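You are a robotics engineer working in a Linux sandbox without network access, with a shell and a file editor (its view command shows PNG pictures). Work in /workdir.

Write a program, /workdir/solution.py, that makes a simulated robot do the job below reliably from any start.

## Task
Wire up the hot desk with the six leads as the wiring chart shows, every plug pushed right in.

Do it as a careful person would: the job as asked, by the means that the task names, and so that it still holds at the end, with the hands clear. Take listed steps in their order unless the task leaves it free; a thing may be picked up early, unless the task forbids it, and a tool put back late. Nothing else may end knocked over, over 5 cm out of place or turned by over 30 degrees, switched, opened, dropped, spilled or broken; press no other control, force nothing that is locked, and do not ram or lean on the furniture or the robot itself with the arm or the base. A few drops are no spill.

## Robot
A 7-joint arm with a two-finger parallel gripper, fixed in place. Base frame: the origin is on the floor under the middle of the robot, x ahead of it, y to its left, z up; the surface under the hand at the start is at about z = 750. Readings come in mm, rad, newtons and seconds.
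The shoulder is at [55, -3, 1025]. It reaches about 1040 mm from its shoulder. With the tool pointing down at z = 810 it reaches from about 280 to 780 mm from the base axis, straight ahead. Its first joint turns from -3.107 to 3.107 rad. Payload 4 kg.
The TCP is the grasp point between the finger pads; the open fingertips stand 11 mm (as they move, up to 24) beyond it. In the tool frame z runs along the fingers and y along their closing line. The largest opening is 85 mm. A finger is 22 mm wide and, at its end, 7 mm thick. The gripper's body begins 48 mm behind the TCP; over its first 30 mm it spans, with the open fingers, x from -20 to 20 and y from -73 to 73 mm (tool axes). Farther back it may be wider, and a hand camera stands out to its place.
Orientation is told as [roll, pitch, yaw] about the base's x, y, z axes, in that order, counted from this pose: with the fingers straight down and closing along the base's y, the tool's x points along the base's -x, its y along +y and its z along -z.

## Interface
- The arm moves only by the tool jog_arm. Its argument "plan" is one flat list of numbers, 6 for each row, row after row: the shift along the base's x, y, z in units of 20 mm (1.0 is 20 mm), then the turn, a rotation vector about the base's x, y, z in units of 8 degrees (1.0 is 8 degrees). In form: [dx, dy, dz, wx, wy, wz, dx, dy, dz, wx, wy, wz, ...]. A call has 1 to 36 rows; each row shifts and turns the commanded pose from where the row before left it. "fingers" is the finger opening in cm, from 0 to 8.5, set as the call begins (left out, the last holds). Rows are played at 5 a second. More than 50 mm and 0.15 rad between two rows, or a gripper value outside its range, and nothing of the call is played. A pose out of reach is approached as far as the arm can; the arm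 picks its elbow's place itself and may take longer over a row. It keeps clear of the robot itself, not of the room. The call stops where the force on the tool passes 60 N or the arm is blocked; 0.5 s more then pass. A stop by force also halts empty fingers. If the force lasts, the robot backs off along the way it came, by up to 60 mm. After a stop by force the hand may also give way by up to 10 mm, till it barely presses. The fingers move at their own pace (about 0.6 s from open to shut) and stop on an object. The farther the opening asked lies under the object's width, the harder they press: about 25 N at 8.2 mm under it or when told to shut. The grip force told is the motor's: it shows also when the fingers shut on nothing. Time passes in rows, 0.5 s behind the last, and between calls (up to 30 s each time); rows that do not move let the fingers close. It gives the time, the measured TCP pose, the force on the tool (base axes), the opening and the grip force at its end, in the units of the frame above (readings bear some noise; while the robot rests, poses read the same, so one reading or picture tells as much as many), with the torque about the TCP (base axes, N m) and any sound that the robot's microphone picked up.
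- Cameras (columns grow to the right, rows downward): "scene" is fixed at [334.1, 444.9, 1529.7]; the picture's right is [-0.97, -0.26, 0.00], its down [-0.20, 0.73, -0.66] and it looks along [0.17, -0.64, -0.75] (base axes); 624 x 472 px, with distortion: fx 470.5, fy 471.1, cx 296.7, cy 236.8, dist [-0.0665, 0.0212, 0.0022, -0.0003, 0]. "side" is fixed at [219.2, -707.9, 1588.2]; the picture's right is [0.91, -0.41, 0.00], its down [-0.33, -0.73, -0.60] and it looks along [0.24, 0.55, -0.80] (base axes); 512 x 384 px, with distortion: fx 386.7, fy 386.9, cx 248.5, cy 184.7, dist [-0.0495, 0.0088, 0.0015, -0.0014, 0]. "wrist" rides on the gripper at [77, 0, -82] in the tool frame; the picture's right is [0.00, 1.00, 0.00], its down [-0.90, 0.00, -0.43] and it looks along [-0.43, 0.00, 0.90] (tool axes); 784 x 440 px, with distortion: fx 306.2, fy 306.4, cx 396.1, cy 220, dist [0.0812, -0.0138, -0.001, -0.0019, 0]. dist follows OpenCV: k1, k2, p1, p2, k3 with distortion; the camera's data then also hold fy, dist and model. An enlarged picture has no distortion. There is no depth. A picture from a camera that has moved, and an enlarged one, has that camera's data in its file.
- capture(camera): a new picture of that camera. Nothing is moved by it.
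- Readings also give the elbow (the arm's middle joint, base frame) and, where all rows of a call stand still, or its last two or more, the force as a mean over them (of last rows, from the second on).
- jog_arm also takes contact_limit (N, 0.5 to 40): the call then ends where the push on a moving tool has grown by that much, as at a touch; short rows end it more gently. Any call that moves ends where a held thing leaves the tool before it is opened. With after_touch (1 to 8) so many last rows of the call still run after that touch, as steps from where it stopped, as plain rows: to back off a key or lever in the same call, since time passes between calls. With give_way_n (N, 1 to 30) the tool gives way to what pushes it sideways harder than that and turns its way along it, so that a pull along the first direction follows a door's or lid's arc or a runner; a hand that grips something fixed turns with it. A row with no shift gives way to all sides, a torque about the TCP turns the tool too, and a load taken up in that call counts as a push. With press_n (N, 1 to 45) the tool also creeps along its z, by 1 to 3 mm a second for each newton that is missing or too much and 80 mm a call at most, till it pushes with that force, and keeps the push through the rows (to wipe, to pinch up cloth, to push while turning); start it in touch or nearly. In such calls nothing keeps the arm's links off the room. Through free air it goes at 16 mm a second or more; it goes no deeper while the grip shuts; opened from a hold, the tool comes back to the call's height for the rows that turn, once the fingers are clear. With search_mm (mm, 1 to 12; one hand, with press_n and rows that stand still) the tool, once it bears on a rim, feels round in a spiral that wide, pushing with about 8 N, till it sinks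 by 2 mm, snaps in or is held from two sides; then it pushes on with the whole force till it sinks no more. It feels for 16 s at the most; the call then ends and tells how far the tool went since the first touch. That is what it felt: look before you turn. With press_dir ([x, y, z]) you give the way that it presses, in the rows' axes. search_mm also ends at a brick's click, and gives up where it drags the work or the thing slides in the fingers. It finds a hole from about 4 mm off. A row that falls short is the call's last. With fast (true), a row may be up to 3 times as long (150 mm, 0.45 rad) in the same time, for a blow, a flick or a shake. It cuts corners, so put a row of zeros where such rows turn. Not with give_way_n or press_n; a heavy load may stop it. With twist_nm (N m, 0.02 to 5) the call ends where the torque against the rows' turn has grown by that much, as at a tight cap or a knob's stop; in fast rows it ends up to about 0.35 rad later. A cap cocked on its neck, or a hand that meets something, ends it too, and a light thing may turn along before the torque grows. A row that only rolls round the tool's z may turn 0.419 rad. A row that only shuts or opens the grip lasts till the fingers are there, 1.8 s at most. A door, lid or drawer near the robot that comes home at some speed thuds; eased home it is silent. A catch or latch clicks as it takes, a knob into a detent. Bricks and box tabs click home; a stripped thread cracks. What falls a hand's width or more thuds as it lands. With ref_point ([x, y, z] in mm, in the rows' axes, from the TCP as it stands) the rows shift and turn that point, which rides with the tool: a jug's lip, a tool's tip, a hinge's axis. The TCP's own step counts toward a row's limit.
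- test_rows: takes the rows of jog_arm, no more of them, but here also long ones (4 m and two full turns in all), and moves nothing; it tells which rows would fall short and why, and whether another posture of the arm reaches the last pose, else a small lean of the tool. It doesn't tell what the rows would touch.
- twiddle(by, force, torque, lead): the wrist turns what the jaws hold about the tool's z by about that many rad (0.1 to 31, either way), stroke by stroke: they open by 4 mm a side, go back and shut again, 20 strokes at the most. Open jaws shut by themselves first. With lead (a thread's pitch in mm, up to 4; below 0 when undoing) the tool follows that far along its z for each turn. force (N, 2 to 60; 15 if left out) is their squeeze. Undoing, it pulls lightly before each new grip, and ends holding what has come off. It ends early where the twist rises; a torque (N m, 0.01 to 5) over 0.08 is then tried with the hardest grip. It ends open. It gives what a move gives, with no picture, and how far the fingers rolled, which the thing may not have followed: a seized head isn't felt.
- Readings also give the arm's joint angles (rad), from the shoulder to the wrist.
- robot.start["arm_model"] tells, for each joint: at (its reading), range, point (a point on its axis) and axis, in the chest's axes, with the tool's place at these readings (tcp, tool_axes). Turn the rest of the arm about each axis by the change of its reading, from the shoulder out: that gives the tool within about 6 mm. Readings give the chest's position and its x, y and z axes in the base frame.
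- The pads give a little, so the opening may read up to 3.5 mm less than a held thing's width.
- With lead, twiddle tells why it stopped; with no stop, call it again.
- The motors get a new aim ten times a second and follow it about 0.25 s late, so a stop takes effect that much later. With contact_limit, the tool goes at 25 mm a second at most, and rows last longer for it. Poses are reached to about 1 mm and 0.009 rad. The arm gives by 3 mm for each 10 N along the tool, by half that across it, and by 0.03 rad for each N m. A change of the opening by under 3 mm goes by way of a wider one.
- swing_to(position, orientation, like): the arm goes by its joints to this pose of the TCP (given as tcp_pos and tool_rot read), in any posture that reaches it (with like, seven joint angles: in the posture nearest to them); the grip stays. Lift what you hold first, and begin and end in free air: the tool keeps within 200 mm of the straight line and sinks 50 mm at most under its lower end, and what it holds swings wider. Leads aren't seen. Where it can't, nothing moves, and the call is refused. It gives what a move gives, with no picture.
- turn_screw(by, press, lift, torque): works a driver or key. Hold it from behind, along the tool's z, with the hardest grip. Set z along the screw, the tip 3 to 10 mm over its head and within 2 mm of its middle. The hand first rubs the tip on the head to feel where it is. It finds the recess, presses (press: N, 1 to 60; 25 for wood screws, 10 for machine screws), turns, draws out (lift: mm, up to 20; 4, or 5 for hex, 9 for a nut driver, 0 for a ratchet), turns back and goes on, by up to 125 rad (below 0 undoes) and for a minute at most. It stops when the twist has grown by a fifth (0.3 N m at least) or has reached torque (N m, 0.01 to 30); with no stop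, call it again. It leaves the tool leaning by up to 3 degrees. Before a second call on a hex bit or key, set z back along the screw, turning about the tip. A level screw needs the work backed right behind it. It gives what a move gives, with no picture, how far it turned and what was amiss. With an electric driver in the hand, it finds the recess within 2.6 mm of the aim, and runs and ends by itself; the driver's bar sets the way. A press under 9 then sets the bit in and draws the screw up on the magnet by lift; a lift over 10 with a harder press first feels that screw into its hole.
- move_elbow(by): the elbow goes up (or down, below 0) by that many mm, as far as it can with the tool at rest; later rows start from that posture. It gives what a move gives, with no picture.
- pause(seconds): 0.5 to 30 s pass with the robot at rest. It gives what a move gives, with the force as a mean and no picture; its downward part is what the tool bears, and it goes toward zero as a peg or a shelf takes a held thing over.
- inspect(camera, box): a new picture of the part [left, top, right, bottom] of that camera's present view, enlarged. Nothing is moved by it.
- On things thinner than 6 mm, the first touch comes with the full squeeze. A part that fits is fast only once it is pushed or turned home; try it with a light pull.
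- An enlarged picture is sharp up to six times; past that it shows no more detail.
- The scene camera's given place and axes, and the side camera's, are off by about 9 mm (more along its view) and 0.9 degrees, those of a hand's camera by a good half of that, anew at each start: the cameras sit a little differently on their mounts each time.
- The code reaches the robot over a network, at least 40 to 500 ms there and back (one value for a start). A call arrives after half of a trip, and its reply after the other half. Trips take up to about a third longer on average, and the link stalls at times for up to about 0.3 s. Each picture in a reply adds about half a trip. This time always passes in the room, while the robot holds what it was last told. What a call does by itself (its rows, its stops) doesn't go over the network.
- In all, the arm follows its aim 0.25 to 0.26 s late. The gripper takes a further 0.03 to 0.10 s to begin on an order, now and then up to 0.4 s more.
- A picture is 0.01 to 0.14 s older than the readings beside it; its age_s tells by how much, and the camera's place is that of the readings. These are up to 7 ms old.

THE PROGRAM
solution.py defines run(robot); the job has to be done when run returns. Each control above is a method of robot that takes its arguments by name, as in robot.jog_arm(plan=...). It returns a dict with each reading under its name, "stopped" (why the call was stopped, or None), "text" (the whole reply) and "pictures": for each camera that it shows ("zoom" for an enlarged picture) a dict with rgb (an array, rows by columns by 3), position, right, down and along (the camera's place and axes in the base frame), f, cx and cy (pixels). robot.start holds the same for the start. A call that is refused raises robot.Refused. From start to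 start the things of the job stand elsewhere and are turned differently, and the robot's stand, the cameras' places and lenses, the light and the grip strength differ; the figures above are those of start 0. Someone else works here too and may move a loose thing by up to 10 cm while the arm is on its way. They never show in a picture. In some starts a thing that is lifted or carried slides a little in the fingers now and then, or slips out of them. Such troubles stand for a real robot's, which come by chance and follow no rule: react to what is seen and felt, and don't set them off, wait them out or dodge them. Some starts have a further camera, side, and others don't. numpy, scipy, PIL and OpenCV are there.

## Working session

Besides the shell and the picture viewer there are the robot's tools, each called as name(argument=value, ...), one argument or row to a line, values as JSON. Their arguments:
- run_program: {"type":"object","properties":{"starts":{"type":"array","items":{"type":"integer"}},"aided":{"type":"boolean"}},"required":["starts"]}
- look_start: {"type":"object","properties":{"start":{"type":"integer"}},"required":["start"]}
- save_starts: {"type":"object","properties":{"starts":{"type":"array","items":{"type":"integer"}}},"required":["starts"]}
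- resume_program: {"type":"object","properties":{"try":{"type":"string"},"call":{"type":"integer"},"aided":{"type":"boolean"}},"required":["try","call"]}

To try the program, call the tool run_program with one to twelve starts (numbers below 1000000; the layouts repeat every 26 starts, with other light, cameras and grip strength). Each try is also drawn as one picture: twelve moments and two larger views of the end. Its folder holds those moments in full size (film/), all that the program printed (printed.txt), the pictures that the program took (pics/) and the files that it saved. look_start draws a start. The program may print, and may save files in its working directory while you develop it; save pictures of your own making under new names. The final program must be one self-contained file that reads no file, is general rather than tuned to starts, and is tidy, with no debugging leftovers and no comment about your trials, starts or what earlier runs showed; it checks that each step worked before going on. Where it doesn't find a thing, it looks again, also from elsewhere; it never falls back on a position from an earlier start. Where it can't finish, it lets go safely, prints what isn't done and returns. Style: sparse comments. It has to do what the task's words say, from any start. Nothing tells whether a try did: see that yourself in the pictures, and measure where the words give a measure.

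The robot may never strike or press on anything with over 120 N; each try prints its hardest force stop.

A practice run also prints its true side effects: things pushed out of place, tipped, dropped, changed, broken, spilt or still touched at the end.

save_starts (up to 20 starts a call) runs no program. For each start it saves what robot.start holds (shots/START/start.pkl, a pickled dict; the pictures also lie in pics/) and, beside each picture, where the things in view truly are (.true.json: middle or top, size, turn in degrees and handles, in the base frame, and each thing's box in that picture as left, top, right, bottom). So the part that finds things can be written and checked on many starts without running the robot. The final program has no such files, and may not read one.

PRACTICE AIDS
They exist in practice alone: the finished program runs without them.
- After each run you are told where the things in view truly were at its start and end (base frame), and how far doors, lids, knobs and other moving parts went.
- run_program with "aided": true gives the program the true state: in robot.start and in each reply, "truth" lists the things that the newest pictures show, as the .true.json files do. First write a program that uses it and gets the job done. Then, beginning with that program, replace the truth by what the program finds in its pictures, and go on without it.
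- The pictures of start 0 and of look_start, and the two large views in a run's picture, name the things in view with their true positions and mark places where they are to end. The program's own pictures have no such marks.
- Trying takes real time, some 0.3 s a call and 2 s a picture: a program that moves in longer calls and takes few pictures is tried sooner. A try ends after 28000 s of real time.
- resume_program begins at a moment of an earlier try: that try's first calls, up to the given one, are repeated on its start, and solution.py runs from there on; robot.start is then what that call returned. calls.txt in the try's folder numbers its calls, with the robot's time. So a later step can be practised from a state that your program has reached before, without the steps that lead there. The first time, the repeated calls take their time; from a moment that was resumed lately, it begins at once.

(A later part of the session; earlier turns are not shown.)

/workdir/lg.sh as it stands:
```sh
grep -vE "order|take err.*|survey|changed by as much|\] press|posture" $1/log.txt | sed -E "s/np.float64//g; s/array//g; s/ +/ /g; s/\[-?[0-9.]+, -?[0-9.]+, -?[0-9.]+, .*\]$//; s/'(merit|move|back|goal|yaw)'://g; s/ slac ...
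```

View /workdir/runs/030_start47/film.png

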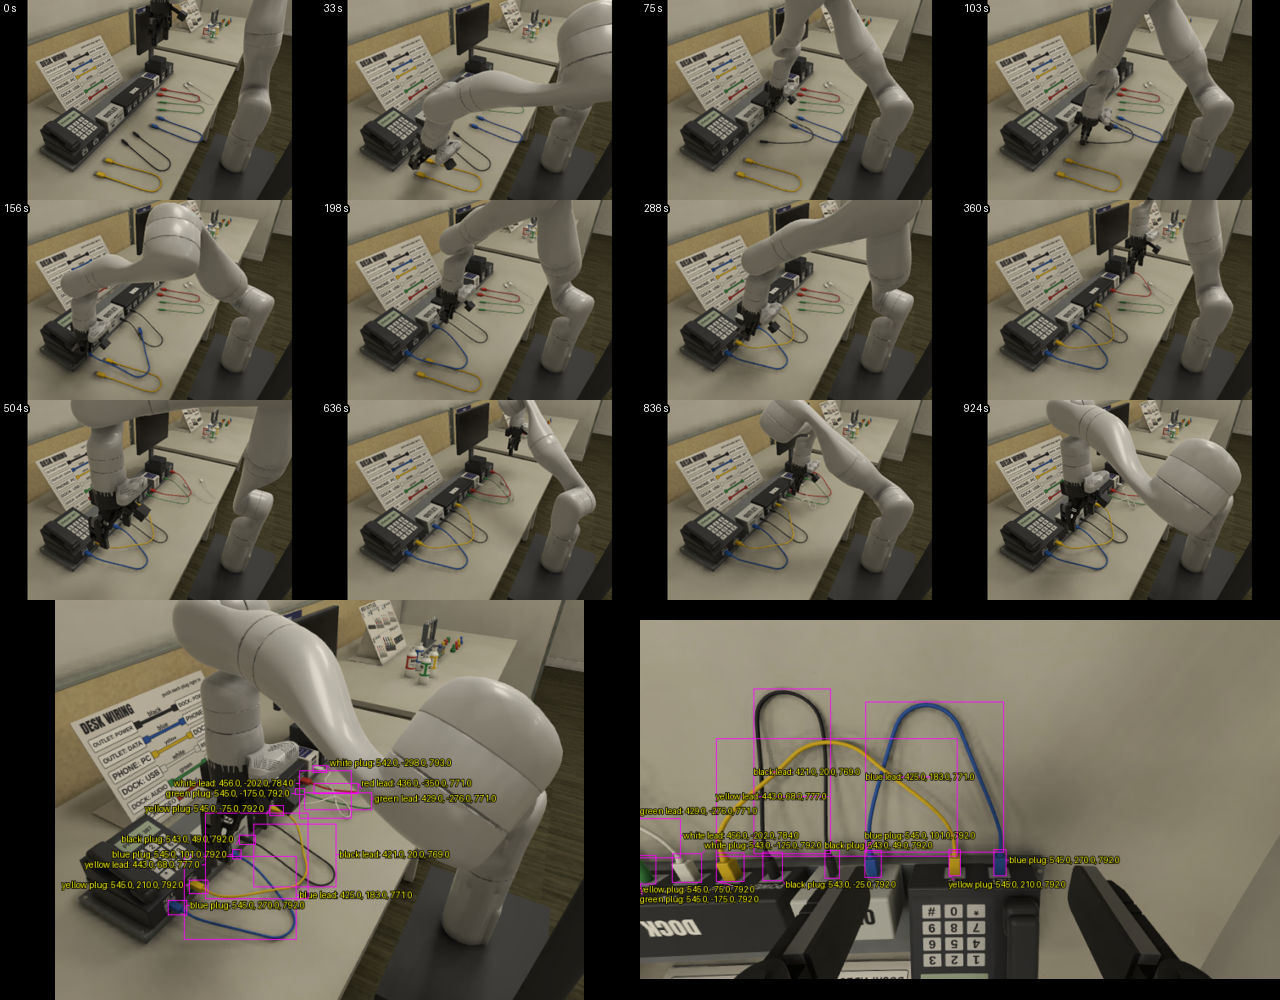

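run_program(
  starts=[52,53,54,55,32,34,36,37,39,41,48,50],
)

```text
start 52: the program ran to its end; ended at 673 s after 301 calls; force stops 0; side effects: none; picture: runs/031_start52/film.png
truly, at the start (base frame, mm): black lead middle [368.0, 60.0, 752.0]; black plug middle [490.0, 22.0, 756.0], turned -122.0 degrees; black plug middle [457.0, -33.0, 756.0], turned -122.0 degrees; blue lead middle [424.0, -58.0, 753.0]; blue plug middle [552.0, -88.0, 756.0], turned -120.0 degrees; blue plug middle [520.0, -144.0, 756.0], turned -120.0 degrees; yellow lead middle [426.0, 177.0, 753.0]; yellow plug middle [551.0, 145.0, 756.0], turned -119.0 degrees; yellow plug middle [521.0, 89.0, 756.0], turned -119.0 degrees; white lead middle [344.0, -503.0, 752.0]; white plug middle [469.0, -477.0, 755.0], turned -93.0 degrees; white plug middle [466.0, -541.0, 755.0], turned -93.0 degrees; green lead middle [402.0, -219.0, 752.0]; green plug middle [533.0, -222.0, 755.0], turned -105.0 degrees; green plug middle [516.0, -284.0, 755.0], turned -105.0 degrees; red lead middle [393.0, -359.0, 753.0]
truly, at the end (base frame, mm): black lead middle [480.0, -52.0, 772.0]; black plug middle [593.0, -51.0, 792.0], turned -90.0 degrees; black plug middle [593.0, -125.0, 792.0], turned -90.0 degrees; blue lead middle [477.0, 70.0, 771.0]; blue plug middle [595.0, 170.0, 792.0], turned -90.0 degrees; blue plug middle [594.0, 1.0, 792.0], turned -90.0 degrees; yellow lead middle [492.0, -32.0, 778.0]; yellow plug middle [595.0, 110.0, 792.0], turned -90.0 degrees; yellow plug middle [594.0, -175.0, 792.0], turned -90.0 degrees; white lead middle [490.0, -349.0, 772.0]; white plug middle [592.0, -225.0, 792.0], turned -90.0 degrees; white plug middle [592.0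, -398.0, 792.0], turned -90.0 degrees; green lead middle [481.0, -367.0, 768.0]; green plug middle [595.0, -275.0, 792.0], turned -90.0 degrees; green plug middle [595.0, -478.0, 792.0], turned -90.0 degrees; red lead middle [500.0, -429.0, 773.0]
[301] wired 12 pulls 0 setbacks 0 out 0 real 1249 {'swing_to': 13.2, 'jog_arm': 923.9, 'capture': 137.8} t None

start 53: the program ran to its end; ended at 941 s after 449 calls; force stops 0; side effects: none; picture: runs/031_start53/film.png
truly, at the start (base frame, mm): black lead middle [317.0, 4.0, 752.0]; black plug middle [446.0, 11.0, 756.0], turned -101.0 degrees; black plug middle [434.0, -51.0, 756.0], turned -101.0 degrees; blue lead middle [378.0, -123.0, 753.0]; blue plug middle [507.0, -109.0, 756.0], turned -98.0 degrees; blue plug middle [499.0, -172.0, 756.0], turned -98.0 degrees; yellow lead middle [319.0, 164.0, 753.0]; yellow plug middle [449.0, 169.0, 756.0], turned -102.0 degrees; yellow plug middle [435.0, 106.0, 756.0], turned -102.0 degrees; white lead middle [415.0, -602.0, 752.0]; white plug middle [530.0, -544.0, 755.0], turned -78.0 degrees; white plug middle [543.0, -607.0, 755.0], turned -78.0 degrees; green lead middle [432.0, -259.0, 752.0]; green plug middle [563.0, -270.0, 755.0], turned -109.0 degrees; green plug middle [542.0, -331.0, 755.0], turned -109.0 degrees; red lead middle [452.0, -487.0, 753.0]
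truly, at the end (base frame, mm): black lead middle [471.0, -88.0, 769.0]; black plug middle [593.0, -51.0, 792.0], turned -90.0 degrees; black plug middle [593.0, -125.0, 792.0], turned -90.0 degrees; blue lead middle [475.0, 85.0, 772.0]; blue plug middle [595.0, 170.0, 792.0], turned -90.0 degrees; blue plug middle [594.0, 1.0, 792.0], turned -90.0 degrees; yellow lead middle [492.0, -32.0, 778.0]; yellow plug middle [594.0, 110.0, 792.0], turned -90.0 degrees; yellow plug middle [595.0, -175.0, 792.0], turned -90.0 degrees; white lead middle [477.0, -313.0, 770.0]; white plug middle [593.0, -225.0, 792.0], turned -90.0 degrees; white plug middle [592.0, -398.0, 791.0], turned -90.0 degrees; green lead middle [491.0, -411.0, 772.0]; green plug middle [595.0, -275.0, 792.0], turned -90.0 degrees; green plug middle [594.0, -478.0, 791.0], turned -90.0 degrees; red lead middle [487.0, -448.0, 771.0]
[449] wired 12 pulls 10 setbacks 1 out 0 real 1811 {'swing_to': 10.6, 'jog_arm': 1352.6, 'capture': 223.7} t None

start 54: the program ran to its end; ended at 751 s after 329 calls; force stops 0; side effects: none; picture: runs/031_start54/film.png
truly, at the start (base frame, mm): black lead middle [180.0, 461.0, 752.0]; black plug middle [245.0, 577.0, 756.0], turned -71.0 degrees; black plug middle [266.0, 517.0, 756.0], turned -71.0 degrees; blue lead middle [268.0, 339.0, 753.0]; blue plug middle [340.0, 447.0, 756.0], turned -48.0 degrees; blue plug middle [383.0, 399.0, 756.0], turned -48.0 degrees; yellow lead middle [96.0, 422.0, 753.0]; yellow plug middle [99.0, 552.0, 756.0], turned -16.0 degrees; yellow plug middle [161.0, 535.0, 756.0], turned -16.0 degrees; white lead middle [571.0, -15.0, 752.0]; white plug middle [615.0, 106.0, 755.0], turned -34.0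 degrees; white plug middle [667.0, 69.0, 755.0], turned -34.0 degrees; green lead middle [419.0, 222.0, 752.0]; green plug middle [419.0, 353.0, 755.0], turned -14.0 degrees; green plug middle [481.0, 337.0, 755.0], turned -14.0 degrees; red lead middle [477.0, 112.0, 753.0]
truly, at the end (base frame, mm): black lead middle [320.0, 447.0, 785.0]; black plug middle [384.0, 525.0, 791.0], turned -46.0 degrees; black plug middle [437.0, 472.0, 792.0], turned -46.0 degrees; blue lead middle [210.0, 534.0, 772.0]; blue plug middle [229.0, 682.0, 792.0], turned -45.0 degrees; blue plug middle [349.0, 563.0, 792.0], turned -45.0 degrees; yellow lead middle [300.0, 469.0, 776.0]; yellow plug middle [272.0, 640.0, 792.0], turned -45.0 degrees; yellow plug middle [473.0, 438.0, 792.0], turned -45.0 degrees; white lead middle [485.0, 258.0, 772.0]; white plug middle [507.0, 402.0, 792.0], turned -45.0 degrees; white plug middle [630.0, 279.0, 792.0], turned -45.0 degrees; green lead middle [534.0, 214.0, 770.0]; green plug middle [544.0, 368.0, 792.0], turned -45.0 degrees; green plug middle [688.0, 224.0, 792.0], turned -45.0 degrees; red lead middle [591.0, 167.0, 772.0]
[329] wired 12 pulls 2 setbacks 0 out 1 real 1434 {'swing_to': 12.0, 'jog_arm': 1046.2, 'capture': 172.9} t None

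start 55: the program ran to its end; ended at 765 s after 311 calls; force stops 0; side effects: none; picture: runs/031_start55/film.png
truly, at the start (base frame, mm): black lead middle [333.0, 15.0, 752.0]; black plug middle [458.0, -14.0, 756.0], turned -117.0 degrees; black plug middle [429.0, -71.0, 756.0], turned -117.0 degrees; blue lead middle [378.0, -195.0, 753.0]; blue plug middle [501.0, -153.0, 756.0], turned -86.0 degrees; blue plug middle [506.0, -217.0, 756.0], turned -86.0 degrees; yellow lead middle [430.0, 89.0, 753.0]; yellow plug middle [560.0, 96.0, 756.0], turned -101.0 degrees; yellow plug middle [547.0, 33.0, 756.0], turned -101.0 degrees; white lead middle [422.0, -645.0, 752.0]; white plug middle [504.0, -546.0, 755.0], turned -54.0 degrees; white plug middle [541.0, -597.0, 755.0], turned -54.0 degrees; green lead middle [353.0, -303.0, 752.0]; green plug middle [476.0, -258.0, 755.0], turned -84.0 degrees; green plug middle [482.0, -322.0, 755.0], turned -84.0 degrees; red lead middle [360.0, -439.0, 753.0]
truly, at the end (base frame, mm): black lead middle [480.0, -101.0, 772.0]; black plug middle [593.0, -101.0, 793.0], turned -90.0 degrees; black plug middle [593.0, -175.0, 792.0], turned -90.0 degrees; blue lead middle [477.0, 22.0, 771.0]; blue plug middle [595.0, 120.0, 792.0], turned -90.0 degrees; blue plug middle [594.0, -49.0, 792.0], turned -90.0 degrees; yellow lead middle [492.0, -82.0, 778.0]; yellow plug middle [594.0, 60.0, 792.0], turned -89.0 degrees; yellow plug middle [594.0, -225.0, 792.0], turned -90.0 degrees; white lead middle [475.0, -365.0, 771.0]; white plug middle [592.0, -275.0, 792.0], turned -90.0 degrees; white plug middle [592.0, -448.0, 792.0], turned -90.0 degrees; green lead middle [479.0, -424.0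, 769.0]; green plug middle [595.0, -325.0, 792.0], turned -90.0 degrees; green plug middle [595.0, -528.0, 792.0], turned -90.0 degrees; red lead middle [486.0, -500.0, 771.0]
[311] wired 12 pulls 1 setbacks 0 out 0 real 1303 {'swing_to': 12.8, 'jog_arm': 960.9, 'capture': 154.1} t None

start 32: the program ran to its end; ended at 792 s after 325 calls; force stops 0; side effects: none; picture: runs/031_start32/film.png
truly, at the start (base frame, mm): black lead middle [264.0, -98.0, 752.0]; black plug middle [378.0, -39.0, 756.0], turned -77.0 degrees; black plug middle [393.0, -101.0, 756.0], turned -77.0 degrees; blue lead middle [355.0, -197.0, 753.0]; blue plug middle [461.0, -122.0, 756.0], turned -69.0 degrees; blue plug middle [484.0, -182.0, 756.0], turned -69.0 degrees; yellow lead middle [301.0, 65.0, 753.0]; yellow plug middle [427.0, 97.0, 756.0], turned -90.0 degrees; yellow plug middle [427.0, 33.0, 756.0], turned -90.0 degrees; white lead middle [319.0, -625.0, 752.0]; white plug middle [445.0, -600.0, 755.0], turned -93.0 degrees; white plug middle [442.0, -664.0, 755.0], turned -93.0 degrees; green lead middle [347.0, -339.0, 752.0]; green plug middle [459.0, -271.0, 755.0], turned -73.0 degrees; green plug middle [478.0, -332.0, 755.0], turned -73.0 degrees; red lead middle [314.0, -439.0, 753.0]
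truly, at the end (base frame, mm): black lead middle [421.0, -142.0, 770.0]; black plug middle [543.0, -101.0, 792.0], turned -90.0 degrees; black plug middle [543.0, -175.0, 792.0], turned -90.0 degrees; blue lead middle [425.0, 36.0, 771.0]; blue plug middle [545.0, 120.0, 792.0], turned -90.0 degrees; blue plug middle [544.0, -49.0, 792.0], turned -90.0 degrees; yellow lead middle [442.0, -82.0, 777.0]; yellow plug middle [544.0, 60.0, 792.0], turned -90.0 degrees; yellow plug middle [544.0, -225.0, 792.0], turned -90.0 degrees; white lead middle [425.0, -362.0, 771.0]; white plug middle [542.0, -275.0, 792.0], turned -90.0 degrees; white plug middle [542.0, -448.0, 792.0], turned -90.0 degrees; green lead middle [429.0, -427.0, 770.0]; green plug middle [545.0, -325.0, 792.0], turned -90.0 degrees; green plug middle [545.0, -528.0, 792.0], turned -90.0 degrees; red lead middle [436.0, -500.0, 772.0]
[325] wired 12 pulls 2 setbacks 0 out 0 real 1315 {'swing_to': 12.1, 'jog_arm': 956.6, 'capture': 163.7} t None

start 34: the program ran to its end; ended at 1316 s after 521 calls; force stops 0; side effects: none; picture: runs/031_start34/film.png
truly, at the start (base frame, mm): black lead middle [460.0, -70.0, 752.0]; black plug middle [551.0, 21.0, 756.0], turned -59.0 degrees; black plug middle [584.0, -35.0, 756.0], turned -59.0 degrees; blue lead middle [323.0, -273.0, 753.0]; blue plug middle [439.0, -209.0, 756.0], turned -74.0 degrees; blue plug middle [451.0, -273.0, 756.0], turned -75.0 degrees; yellow lead middle [280.0, 81.0, 752.0]; yellow plug middle [385.0, 159.0, 756.0], turned -68.0 degrees; yellow plug middle [409.0, 100.0, 756.0], turned -68.0 degrees; white lead middle [298.0, -474.0, 752.0]; white plug middle [416.0, -420.0, 756.0], turned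 -78.0 degrees; white plug middle [425.0, -484.0, 755.0], turned -80.0 degrees; green lead middle [418.0, -210.0, 752.0]; green plug middle [529.0, -141.0, 755.0], turned -72.0 degrees; green plug middle [548.0, -202.0, 755.0], turned -72.0 degrees; red lead middle [407.0, -399.0, 753.0]
truly, at the end (base frame, mm): black lead middle [471.0, -85.0, 768.0]; black plug middle [593.0, -51.0, 792.0], turned -90.0 degrees; black plug middle [593.0, -125.0, 791.0], turned -90.0 degrees; blue lead middle [475.0, 84.0, 772.0]; blue plug middle [594.0, 170.0, 792.0], turned -90.0 degrees; blue plug middle [594.0, 1.0, 792.0], turned -90.0 degrees; yellow lead middle [493.0, -33.0, 775.0]; yellow plug middle [595.0, 110.0, 792.0], turned -90.0 degrees; yellow plug middle [594.0, -175.0, 792.0], turned -90.0 degrees; white lead middle [491.0, -309.0, 773.0]; white plug middle [592.0, -398.0, 792.0], turned -90.0 degrees; white plug middle [592.0, -225.0, 792.0], turned -90.0 degrees; green lead middle [482.0, -357.0, 770.0]; green plug middle [595.0, -275.0, 792.0], turned -90.0 degrees; green plug middle [595.0, -478.0, 792.0], turned -90.0 degrees; red lead middle [486.0, -451.0, 771.0]
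[521] wired 12 pulls 10 setbacks 8 out 0 real 2188 {'swing_to': 13.1, 'jog_arm': 1625.0, 'capture': 304.3} t None

start 36: the program ran to its end; ended at 662 s after 298 calls; force stops 0; side effects: none; picture: runs/031_start36/film.png
truly, at the start (base frame, mm): black lead middle [403.0, -53.0, 752.0]; black plug middle [515.0, 11.0, 756.0], turned -74.0 degrees; black plug middle [529.0, -43.0, 756.0], turned -73.0 degrees; blue lead middle [432.0, -75.0, 756.0]; blue plug middle [558.0, -99.0, 757.0], turned -113.0 degrees; blue plug middle [537.0, -152.0, 756.0], turned -112.0 degrees; yellow lead middle [397.0, 266.0, 753.0]; yellow plug middle [527.0, 267.0, 756.0], turned -104.0 degrees; yellow plug middle [512.0, 205.0, 756.0], turned -104.0 degrees; white lead middle [312.0, -443.0, 752.0]; white plug middle [438.0, -465.0, 755.0], turned -114.0 degrees; white plug middle [412.0, -523.0, 755.0], turned -114.0 degrees; green lead middle [439.0, -222.0, 752.0]; green plug middle [567.0, -199.0, 755.0], turned -94.0 degrees; green plug middle [563.0, -263.0, 755.0], turned -94.0 degrees; red lead middle [384.0, -300.0, 753.0]
truly, at the end (base frame, mm): black lead middle [471.0, -34.0, 770.0]; black plug middle [593.0, -1.0, 792.0], turned -90.0 degrees; black plug middle [593.0, -75.0, 792.0], turned -90.0 degrees; blue lead middle [475.0, 136.0, 772.0]; blue plug middle [595.0, 220.0, 792.0], turned -90.0 degrees; blue plug middle [594.0, 51.0, 792.0], turned -90.0 degrees; yellow lead middle [492.0, 17.0, 778.0]; yellow plug middle [595.0, 160.0, 792.0], turned -90.0 degrees; yellow plug middle [594.0, -125.0, 792.0], turned -90.0 degrees; white lead middle [475.0, -261.0, 772.0]; white plug middle [592.0, -175.0, 792.0], turned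 -90.0 degrees; white plug middle [592.0, -348.0, 792.0], turned -90.0 degrees; green lead middle [479.0, -328.0, 771.0]; green plug middle [595.0, -225.0, 792.0], turned -90.0 degrees; green plug middle [595.0, -428.0, 792.0], turned -90.0 degrees; red lead middle [486.0, -401.0, 772.0]
[298] wired 12 pulls 1 setbacks 0 out 0 real 1179 {'swing_to': 13.5, 'jog_arm': 844.7, 'capture': 149.6} t None

start 37: the program ran to its end; ended at 802 s after 320 calls; force stops 0; side effects: none; picture: runs/031_start37/film.png
truly, at the start (base frame, mm): black lead middle [421.0, 123.0, 752.0]; black plug middle [550.0, 129.0, 756.0], turned -102.0 degrees; black plug middle [537.0, 67.0, 756.0], turned -102.0 degrees; blue lead middle [368.0, -45.0, 753.0]; blue plug middle [479.0, 24.0, 756.0], turned -72.0 degrees; blue plug middle [498.0, -37.0, 756.0], turned -72.0 degrees; yellow lead middle [344.0, 236.0, 753.0]; yellow plug middle [472.0, 258.0, 756.0], turned -94.0 degrees; yellow plug middle [467.0, 195.0, 756.0], turned -94.0 degrees; white lead middle [457.0, -556.0, 752.0]; white plug middle [550.0, -467.0, 755.0], turned -61.0 degrees; white plug middle [581.0, -523.0, 755.0], turned -61.0 degrees; green lead middle [405.0, -157.0, 752.0]; green plug middle [525.0, -105.0, 755.0], turned -81.0 degrees; green plug middle [535.0, -168.0, 755.0], turned -81.0 degrees; red lead middle [453.0, -283.0, 753.0]
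truly, at the end (base frame, mm): black lead middle [481.0, 49.0, 771.0]; black plug middle [593.0, 49.0, 792.0], turned -90.0 degrees; black plug middle [593.0, -25.0, 792.0], turned -90.0 degrees; blue lead middle [477.0, 173.0, 771.0]; blue plug middle [594.0, 270.0, 792.0], turned -90.0 degrees; blue plug middle [595.0, 101.0, 792.0], turned -90.0 degrees; yellow lead middle [492.0, 68.0, 777.0]; yellow plug middle [595.0, 210.0, 792.0], turned -90.0 degrees; yellow plug middle [595.0, -75.0, 792.0], turned -90.0 degrees; white lead middle [476.0, -212.0, 770.0]; white plug middle [593.0, -125.0, 792.0], turned -90.0 degrees; white plug middle [593.0, -298.0, 792.0], turned -90.0 degrees; green lead middle [479.0, -275.0, 770.0]; green plug middle [595.0, -175.0, 792.0], turned -90.0 degrees; green plug middle [595.0, -378.0, 792.0], turned -90.0 degrees; red lead middle [487.0, -351.0, 771.0]
[320] wired 12 pulls 1 setbacks 0 out 0 real 1346 {'swing_to': 16.1, 'jog_arm': 983.6, 'capture': 167.3} t None

start 39: the program ran to its end; ended at 817 s after 312 calls; force stops 0; side effects: none; picture: runs/031_start39/film.png
truly, at the start (base frame, mm): black lead middle [340.0, 296.0, 752.0]; black plug middle [379.0, 416.0, 756.0], turned -28.0 degrees; black plug middle [435.0, 386.0, 756.0], turned -35.0 degrees; blue lead middle [383.0, 202.0, 754.0]; blue plug middle [458.0, 311.0, 756.0], turned -47.0 degrees; blue plug middle [496.0, 260.0, 756.0], turned -48.0 degrees; yellow lead middle [100.0, 606.0, 753.0]; yellow plug middle [218.0, 659.0, 756.0], turned -80.0 degrees; yellow plug middle [229.0, 596.0, 756.0], turned -80.0 degrees; white lead middle [559.0, -79.0, 751.0]; white plug middle [596.0, 44.0, 755.0], turned -31.0 degrees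; white plug middle [651.0, 11.0, 755.0], turned -31.0 degrees; green lead middle [460.0, 246.0, 752.0]; green plug middle [555.0, 335.0, 755.0], turned -61.0 degrees; green plug middle [587.0, 279.0, 755.0], turned -61.0 degrees; red lead middle [568.0, 87.0, 753.0]
truly, at the end (base frame, mm): black lead middle [354.0, 383.0, 767.0]; black plug middle [419.0, 489.0, 791.0], turned -45.0 degrees; black plug middle [472.0, 437.0, 792.0], turned -45.0 degrees; blue lead middle [240.0, 502.0, 772.0]; blue plug middle [264.0, 647.0, 792.0], turned -45.0 degrees; blue plug middle [384.0, 527.0, 792.0], turned -45.0 degrees; yellow lead middle [336.0, 431.0, 775.0]; yellow plug middle [307.0, 604.0, 792.0], turned -45.0 degrees; yellow plug middle [509.0, 403.0, 792.0], turned -45.0 degrees; white lead middle [521.0, 222.0, 772.0]; white plug middle [543.0, 366.0, 792.0], turned -45.0 degrees; white plug middle [665.0, 244.0, 792.0], turned -45.0 degrees; green lead middle [605.0, 162.0, 774.0]; green plug middle [580.0, 332.0, 792.0], turned -45.0 degrees; green plug middle [723.0, 189.0, 792.0], turned -44.0 degrees; red lead middle [624.0, 135.0, 771.0]
[312] wired 12 pulls 0 setbacks 1 out 0 real 1365 {'swing_to': 13.2, 'jog_arm': 1009.9, 'capture': 162.9} t None

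start 41: the program ran to its end; ended at 754 s after 348 calls; force stops 0; side effects: none; picture: runs/031_start41/film.png
truly, at the start (base frame, mm): black lead middle [299.0, -41.0, 752.0]; black plug middle [389.0, 50.0, 756.0], turned -59.0 degrees; black plug middle [422.0, -5.0, 756.0], turned -59.0 degrees; blue lead middle [302.0, -171.0, 753.0]; blue plug middle [399.0, -85.0, 756.0], turned -63.0 degrees; blue plug middle [428.0, -142.0, 756.0], turned -63.0 degrees; yellow lead middle [243.0, 170.0, 752.0]; yellow plug middle [372.0, 177.0, 756.0], turned -101.0 degrees; yellow plug middle [360.0, 114.0, 756.0], turned -101.0 degrees; white lead middle [379.0, -534.0, 752.0]; white plug middle [478.0, -453.0, 755.0], turned -65.0 degrees; white plug middle [505.0, -511.0, 755.0], turned -65.0 degrees; green lead middle [342.0, -298.0, 752.0]; green plug middle [440.0, -212.0, 755.0], turned -61.0 degrees; green plug middle [470.0, -268.0, 755.0], turned -61.0 degrees; red lead middle [381.0, -364.0, 754.0]
truly, at the end (base frame, mm): black lead middle [421.0, -35.0, 770.0]; black plug middle [543.0, -1.0, 792.0], turned -90.0 degrees; black plug middle [543.0, -75.0, 792.0], turned -90.0 degrees; blue lead middle [425.0, 136.0, 772.0]; blue plug middle [544.0, 220.0, 792.0], turned -90.0 degrees; blue plug middle [544.0, 51.0, 792.0], turned -90.0 degrees; yellow lead middle [442.0, 17.0, 778.0]; yellow plug middle [545.0, 160.0, 792.0], turned -90.0 degrees; yellow plug middle [545.0, -125.0, 792.0], turned -90.0 degrees; white lead middle [428.0, -259.0, 768.0]; white plug middle [543.0, -175.0, 792.0], turned -90.0 degrees; white plug middle [542.0, -348.0, 791.0], turned -90.0 degrees; green lead middle [446.0, -365.0, 770.0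]; green plug middle [545.0, -225.0, 792.0], turned -90.0 degrees; green plug middle [545.0, -428.0, 792.0], turned -89.0 degrees; red lead middle [437.0, -396.0, 772.0]
[348] wired 12 pulls 4 setbacks 0 out 0 real 1379 {'swing_to': 11.6, 'jog_arm': 992.6, 'capture': 172.9} t None

start 48: the program ran to its end; ended at 691 s after 324 calls; force stops 0; side effects: none; picture: runs/031_start48/film.png
truly, at the start (base frame, mm): black lead middle [186.0, 519.0, 752.0]; black plug middle [269.0, 617.0, 756.0], turned -55.0 degrees; black plug middle [306.0, 565.0, 756.0], turned -55.0 degrees; blue lead middle [263.0, 356.0, 753.0]; blue plug middle [337.0, 462.0, 756.0], turned -49.0 degrees; blue plug middle [379.0, 413.0, 756.0], turned -49.0 degrees; yellow lead middle [90.0, 509.0, 754.0]; yellow plug middle [190.0, 600.0, 756.0], turned -60.0 degrees; yellow plug middle [212.0, 538.0, 756.0], turned -59.0 degrees; white lead middle [562.0, 0.0, 752.0]; white plug middle [583.0, 126.0, 755.0], turned -24.0 degrees; white plug middle [642.0, 101.0, 755.0], turned -24.0 degrees; green lead middle [406.0, 238.0, 752.0]; green plug middle [484.0, 343.0, 755.0], turned -50.0 degrees; green plug middle [524.0, 294.0, 755.0], turned -50.0 degrees; red lead middle [562.0, 146.0, 753.0]
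truly, at the end (base frame, mm): black lead middle [310.0, 437.0, 768.0]; black plug middle [384.0, 525.0, 792.0], turned -45.0 degrees; black plug middle [437.0, 472.0, 792.0], turned -45.0 degrees; blue lead middle [204.0, 538.0, 771.0]; blue plug middle [229.0, 682.0, 792.0], turned -45.0 degrees; blue plug middle [349.0, 563.0, 792.0], turned -45.0 degrees; yellow lead middle [301.0, 466.0, 776.0]; yellow plug middle [272.0, 640.0, 792.0], turned -45.0 degrees; yellow plug middle [473.0, 438.0, 792.0], turned -45.0 degrees; white lead middle [483.0, 261.0, 770.0]; white plug middle [507.0, 401.0, 792.0], turned -45.0 degrees; white plug middle [630.0, 279.0, 792.0], turned -45.0 degrees; green lead middle [546.0, 211.0, 768.0]; green plug middle [544.0, 368.0, 792.0], turned -45.0 degrees; green plug middle [688.0, 224.0, 792.0], turned -45.0 degrees; red lead middle [586.0, 184.0, 774.0]
[324] wired 12 pulls 1 setbacks 0 out 0 real 1376 {'swing_to': 9.7, 'jog_arm': 1044.1, 'capture': 147.1} t None

start 50: the program ran to its end; ended at 902 s after 383 calls; force stops 0; side effects: none; picture: runs/031_start50/film.png
truly, at the start (base frame, mm): black lead middle [221.0, 256.0, 751.0]; black plug middle [285.0, 368.0, 756.0], turned -44.0 degrees; black plug middle [330.0, 324.0, 756.0], turned -44.0 degrees; blue lead middle [397.0, 266.0, 753.0]; blue plug middle [484.0, 363.0, 756.0], turned -56.0 degrees; blue plug middle [520.0, 309.0, 756.0], turned -56.0 degrees; yellow lead middle [97.0, 376.0, 752.0]; yellow plug middle [169.0, 484.0, 756.0], turned -48.0 degrees; yellow plug middle [212.0, 437.0, 756.0], turned -48.0 degrees; white lead middle [629.0, -40.0, 752.0]; white plug middle [699.0, 68.0, 755.0], turned -47.0 degrees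; white plug middle [742.0, 21.0, 755.0], turned -47.0 degrees; green lead middle [521.0, 134.0, 752.0]; green plug middle [554.0, 260.0, 755.0], turned -28.0 degrees; green plug middle [610.0, 230.0, 755.0], turned -32.0 degrees; red lead middle [564.0, 83.0, 754.0]
truly, at the end (base frame, mm): black lead middle [397.0, 340.0, 769.0]; black plug middle [455.0, 454.0, 792.0], turned -45.0 degrees; black plug middle [507.0, 402.0, 791.0], turned -45.0 degrees; blue lead middle [276.0, 467.0, 772.0]; blue plug middle [300.0, 611.0, 792.0], turned -45.0 degrees; blue plug middle [419.0, 492.0, 792.0], turned -45.0 degrees; yellow lead middle [371.0, 396.0, 778.0]; yellow plug middle [342.0, 569.0, 792.0], turned -44.0 degrees; yellow plug middle [544.0, 368.0, 792.0], turned -46.0 degrees; white lead middle [588.0, 171.0, 774.0]; white plug middle [578.0, 331.0, 792.0], turned -45.0 degrees; white plug middle [701.0, 208.0, 792.0], turned -45.0 degrees; green lead middle [600.0, 150.0, 770.0]; green plug middle [615.0, 297.0, 792.0], turned -45.0 degrees; green plug middle [759.0, 154.0, 792.0], turned -44.0 degrees; red lead middle [658.0, 119.0, 773.0]
[383] wired 12 pulls 5 setbacks 2 out 0 real 1553 {'swing_to': 13.7, 'jog_arm': 1106.5, 'capture': 195.3} t None
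```

```bash
cd /workdir && for s in 34 53; do echo == $s; bash lg.sh runs/031_start$s 170 | grep -vE "hover err|short: stopped in row|push .*snap"; done; echo == 54; grep -E -B3 -A8 "CAME" runs/031_start54/log.txt | grep -v "hover err" | cut -c1-200
```

```text
== 34
[1] POSTURE 
[13] cal 0.83 [ 606.9 -225.2 750. ] -0.01 [ 0.1 0.8 -5.5] [ 0. -0. -0.4] 19 shoulder [-547.8 219.8 274.9]
[21] PLUG red [ -91.4 -245.4] -16 MONITOR VIDEO lean 20 op 29 
[28] push MONITOR VIDEO [-0.5 -0.3 -0.3] [ 2. 0. -0.6] ''
[40] PLUG red [ -46.9 -180.1] 18 DOCK VIDEO lean 15 op 29 
[55] PLUG green [-58.8 22.1] 17 SPEAKER AUDIO lean 20 op 19 
[70] PLUG green [-83.8 78.9] 38 DOCK AUDIO lean 15 op 19 
[86] PLUG black [-24.6 189.9] 30 DOCK POWER lean 30 op 21 
[101] PLUG black [-63.3 241. ] 28 OUTLET POWER lean 15 op 21 
[117] PLUG yellow [-198.6 323.9] 22 DOCK LAN lean 15 op 23 
[133] PLUG yellow [-189.3 305.4] 83 PHONE PC lean 15 op 23 
[148] PULL blue [-118.5 -79.2] -12 {'blue', 'green'} { 1.4,  ([-80. , 20. , 11.5]),  52.0,  ([-197.3, -50.8]),  -2, 'lean': 0}
[153] dragged [25.1 -6.1 6.8] 4.0 [ 2.1 -1. 0.4]
[162] PULL blue [-160.3 -72.3] -6 {'blue', 'black', 'green'} { 8.7,  ([-50. , 60. , 5.5]),  42.0,  ([-210.4, -11.9]),  -5, 'lean': 0}
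[167] dragged [ 37.6 -43.3 6. ] 3.6 [ 2.1 -0.4 -1. ]
[176] PULL blue [-164.8 -66.5] -10 {'green'} { 12.2,  ([-50., 100., 10.]),  57.0,  ([-216.1, 32.3]),  -11, 'lean': 0}
[181] dragged [ 42.1 -83.4 6. ] 4.1 [ 1.8 -1.8 0.5]
[190] PLUG blue [-165.1 -65.9] -13 PHONE NET lean 15 op 20 
[206] PULL blue [-142.8 120. ] -68 {'yellow', 'black'} { -7.5,  ([-30., -20., 0.]),  52.0,  ([-167.5, 103.1]),  -62, 'lean': 0} slack 3
[211] dragged [17.1 10.5 5.5] 4.5 [1.8 0.8 1. ]
[220] PLUG blue [-163.9 110.9] -84 OUTLET DATA lean 10 op 20 slack 3 
[239] PULL white [-157.1 -221.3] -6 {'white'} { 7.7,  ([ 60. , -40. , 5.5]),  7.0,  ([ -97.1, -260.6]),  0, 'lean': 15}
[244] dragged [-46.9 32.9 6.7] 16.1 [-1.4 0.4 -0.3]
[253] PULL white [-143.9 -229.2] -2 {'white'} { 4.6,  ([ -70., -100., 0.]),  57.0,  ([-215., -319.]),  8, 'lean': 15}
[258] dragged [-1.7 0.6 5.6] 2.8 [0.2 0.7 0.5]
[267] PLUG white [-201.6 -281.6] 22 DOCK USB lean 15 op 25 
[283] PULL white [-152.7 -295.6] -90 {'red'} { -3.7,  ([-90., 70., 0.]),  0.0,  ([-242.7, -225.6]),  -90, 'lean': 0} slack 3
[286] LANDED HIGH [ 1. -1. 4.2]
[295] PULL white [-155.1 -296.3] -90 {'red'} { -7.7,  ([-100., 110., 0.]),  0.0,  ([-255.1, -186.3]),  -90, 'lean': 0} slack 3
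[298] LANDED HIGH [ 0.7 -0.1 4.1]
[307] PLUG white [-156.4 -295.2] -90 READER USB lean 20 op 25 slack 3 aside [0. 0. 0.]
[310] LANDED HIGH [ 0.3 -0.5 3. ]
[311] SETBACK
[319] PLUG white [-160.1 -294.4] -93 READER USB lean 20 op 22 slack 3 aside [0. 0. 0.]
[322] LANDED HIGH [0.4 0.3 4. ]
[323] SETBACK
[331] PLUG white [-162.2 -293.5] -93 READER USB lean 20 op 22 slack 3 
[334] LANDED HIGH [0.3 0.3 3.9]
[335] SETBACK
[343] PLUG white [-164.7 -293.7] -96 READER USB lean 20 op 22 
[346] LANDED HIGH [1.3 0.2 4. ]
[347] SETBACK
[355] PLUG white [-166.2 -292.7] -96 READER USB lean 20 op 22 slack 3 
[358] LANDED HIGH [0.8 1.5 4. ]
[359] SETBACK
[367] PLUG white [-167.7 -292.1] -98 READER USB lean 20 op 22 
[370] LANDED HIGH [0.2 0.9 4.1]
[371] SETBACK
[379] PULL white [-167.2 -291.6] -97 {'red'} { -3.6,  ([-80., 110., 0.]),  0.0,  ([-247.2, -181.6]),  -97, 'lean': 0} slack 3
[382] LANDED HIGH [ 0.6 -0.3 3.8]
[391] PLUG white [-167.5 -290.4] -100 READER USB lean 20 op 25 
[394] LANDED HIGH [-0.7 0.8 3.6]
[395] SETBACK
[403] PLUG white [-168.9 -290.1] -100 READER USB lean 20 op 25 
[406] LANDED HIGH [1.7 0.3 3.2]
[407] SETBACK
[415] PULL white [-169.6 -290.4] -102 {'red'} { 2.1,  ([-100., 140., 100.]),  0.0,  ([-269.6, -150.4]),  -2, 'lean': 15}
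[421] dragged [-0.4 -1.3 6.3] 15.9 [-0.6 -0.2 0.2]
[430] PLUG white [-276.4 -179.1] -56 READER USB lean 20 op 25 slack 3 
[436] push READER USB [ 1.4 -0.1 -0.3] [-11.8 3.3 3.3] ''
[439] push READER USB again at [4.8 0.1 0.1] [-1. 0.2 0.2] ''
[443] REFIT READER USB True 16.0
[444] rock 0 [ 1.9 -0.3 -0.2] [-13. 5.2 4.8] 16.0 'snap'
[521] wired 12 pulls 10 setbacks 8 out 0 real 2188 {'swing_to': 13.1, 'jog_arm': 1625.0, 'capture': 304.3} t None
== 53
[1] POSTURE 
[13] cal 0.81 [ 607.2 -225.1 749.9] 0.03 [ 6.6 2.8 -2. ] [-0.3 0.2 -0.4] 18 shoulder [-551.1 221.9 275. ]
[21] PLUG blue [-99.3 116. ] -8 PHONE NET lean 15 op 23 
[37] PLUG blue [-124.7 111. ] -63 OUTLET DATA lean 15 op 23 
[53] PULL black [-156. 222.9] 0 {'black'} { 9.7,  ([-10., -30., 0.]),  37.0,  ([-166.1, 195.1]),  3, 'lean': 0}
[58] dragged [0. 0.7 6.2] 2.6 [-0.9 -0.2 -0.6]
[67] PLUG black [-165.8 193.7] 0 DOCK POWER lean 15 op 21 
[85] PULL black [-130.4 256.8] 43 {'blue'} { 4.7,  ([-10., -60., 0.]),  37.0,  ([-141.6, 198. ]),  46, 'lean': 0}
[90] dragged [-0.1 0. 5.5] 2.5 [-0.3 0.3 0.1]
[99] PLUG black [-139.8 201.1] 44 OUTLET POWER lean 15 op 21 
[116] PLUG yellow [-171.2 332.1] -13 DOCK LAN lean 5 op 20 
[131] PLUG yellow [-98.2 304.3] 47 PHONE PC lean 15 op 23 
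[141] push PHONE PC [-4.4 -0.2 1.1] [-0.4 0.6 0.1] ''
[153] PLUG green [ -66.1 -105.2] -20 SPEAKER AUDIO lean 20 op 19 
[172] PLUG green [-43.2 -46.4] 23 DOCK AUDIO lean 15 op 19 
[188] PLUG white [ -77.1 -319.2] 10 DOCK USB lean 15 op 25 
[205] PLUG white [-147.8 -306.1] -62 READER USB lean 20 op 25 
[221] PULL red [ -26.1 -219.3] -17 set() { 10.3,  ([-40., 0., 17.]),  14.0,  ([ -65.5, -215.2]),  0, 'lean': 45}
[226] dragged [-1. 0. 5.6] 20.1 [ 1. 0.6 -0.9]
[235] PLUG red [ -55.5 -222.6] -10 MONITOR VIDEO lean 20 op 29 
[253] PULL red [ -26.7 -163.7] 8 {'white'} { -5.8,  ([-30., -60., 0.]),  67.0,  ([ -59.8, -214.7]),  17, 'lean': 15} slack 3
[266] PULL red [ -24.9 -160.5] 16 {'white'} { -10.1,  ([-50., -70., 0.]),  62.0,  ([ -77.5, -224. ]),  22, 'lean': 15} slack 3
[271] dragged [ 0.6 -0.4 6.1] 3.4 [1.3 1.3 0.1]
[280] PULL red [ -27.9 -198.9] -4 set() { 10.9,  ([-70., -20., 0.]),  37.0,  ([ -97.8, -217.9]),  -2, 'lean': 0}
[285] dragged [ 0.5 -1.1 4.9] 4.2 [ 0.1 -0.3 -0.1]
[294] PULL red [ -24. -140.3] 24 set() { 11.6,  ([ 0., 40., 0.]),  37.0,  ([ -22.9, -103.7]),  19, 'lean': 15} slack 3
[299] dragged [ 0.5 -0.6 6.2] 3.7 [-1.4 0.1 -0.5]
[308] PULL red [ -22.8 -105.6] 33 set() { 0.4,  ([-30., -20., 0.]),  37.0,  ([ -52.8, -125.5]),  33, 'lean': 0}
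[313] dragged [1.6 0.2 6.2] 3.8 [0.2 0.1 0.1]
[322] PULL red [ -31.4 -117.1] 33 set() { -3.4,  ([ 0., 20., 0.]),  37.0,  ([-30.6, -98.7]),  30, 'lean': 0}
[327] dragged [-0.3 0.4 6.4] 3.5 [ 0.3 -0.3 0. ]
[336] PLUG red [-27.7 -95.6] 37 DOCK VIDEO lean 35 op 29 
[342] SETBACK
[350] PULL red [ -21.7 -101.7] 37 set() { -17.4,  ([-40., -20., 0.]),  37.0,  ([ -61.5, -122. ]),  36, 'lean': 15} slack 8
[355] dragged [-0.1 0.4 6.7] 3.6 [-0.6 0.1 -0.1]
[364] PLUG red [ -38.4 -109.8] 34 DOCK VIDEO lean 20 op 29 
[449] wired 12 pulls 10 setbacks 1 out 0 real 1811 {'swing_to': 10.6, 'jog_arm': 1352.6, 'capture': 223.7} t None
== 54
[73] take err [-0.1 -0.4 -0.4] open 14.4 of 14 [0.2 0.  0.3]
[77] short: stopped in row 19: the force on the tool changed [-20.1 225.9  62.8] [1.63, 1.0, 0.97, 1.45, 2.18, -0.92, 0.32]
[77] push OUTLET DATA (0, 0) at [ 0.5  0.  -0.1] [-0.8 -0.2  0.9] 'snap'
[86] CAME OUT {'DOCK POWER'} LODGED []
[86] survey 4 black:[(-86,159,-90,0.77)] yellow:[(-197,394,31,0.85),(-166,338,28,0.8)] white:[(-146,-285,8,0.84),(-135,-347,7,0.84)] green:[(-112,27,31,0.81),(-79,-27,30,0.79)] red:[(-113,-210,3,0.89)
[86] order ['black', 'yellow', 'red', 'green', 'white'] looks 0
[86] PLUG black [-86.2 159.7] -90 DOCK POWER lean 15 opening 21 slack 0 
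[90] take err [ 0.1  0.  -0.1] open 11.3 of 12 [ 0.  -0.2  0.4]
[92] short: stopped in row 17: the force on the tool changed [-21.6  99.9  62.9] [1.56, 1.13, 1.29, 1.59, 1.85, -1.12, 0.75]
[92] push DOCK POWER (0, 0) at [-0.6 -0.1 -0.2] [-0.5  0.8 -0.5] 'snap'
[101] survey 5 yellow:[(-197,394,28,0.86),(-166,338,30,0.81)] white:[(-147,-285,8,0.84),(-135,-347,7,0.83)] green:[(-112,27,31,0.81),(-79,-27,30,0.79)] red:[(-113,-210,3,0.89),(-115,-146,0,0.88)]
```

```bash
cd /workdir && cat cz.py | head -30; grep -E "^\[(283|319|367|403)\] survey" runs/031_start34/log.txt | cut -c1-150
```

```text
from dv import *
import sys
d=sys.argv[1]; K,F,m=kept(d); S=[k for k in K if k['what']=='survey']
ims=[];lab=[]
for n,x,y,z in eval(sys.argv[2]):
    V=[View(p,F,m) for p in S[n]['pictures']]; P=np.array([x,y,z],float)
    V=sorted([v for v in V if v.sees(P,10)],key=lambda v:abs(v.eye[1]-y))[:2]
    for v in V:
        c,r=v.project(P).astype(int); im=cv2.copyMakeBorder(v.rgb,90,90,90,90,0)[r+90-70:r+90+70,c+90-90:c+90+90]
        ims.append(bgr(cv2.resize(im,None,fx=2.5,fy=2.5,interpolation=cv2.INTER_CUBIC))); lab.append(f"{n} eye {v.eye.round()}")
mont(ims,'v/seq.png',4,1,lab)
[283] survey 17 white:[(-152,-295,-90,0.78)]
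[319] survey 20 white:[(-160,-294,-93,0.78)]
[367] survey 24 white:[(-167,-292,-98,0.78)]
[403] survey 27 white:[(-168,-290,-100,0.79)]
```

```bash
cd /workdir && python3 cz.py runs/031_start34 "[(17,-152,-295,5),(24,-167,-292,5)]"
```

```text
(no output)
```

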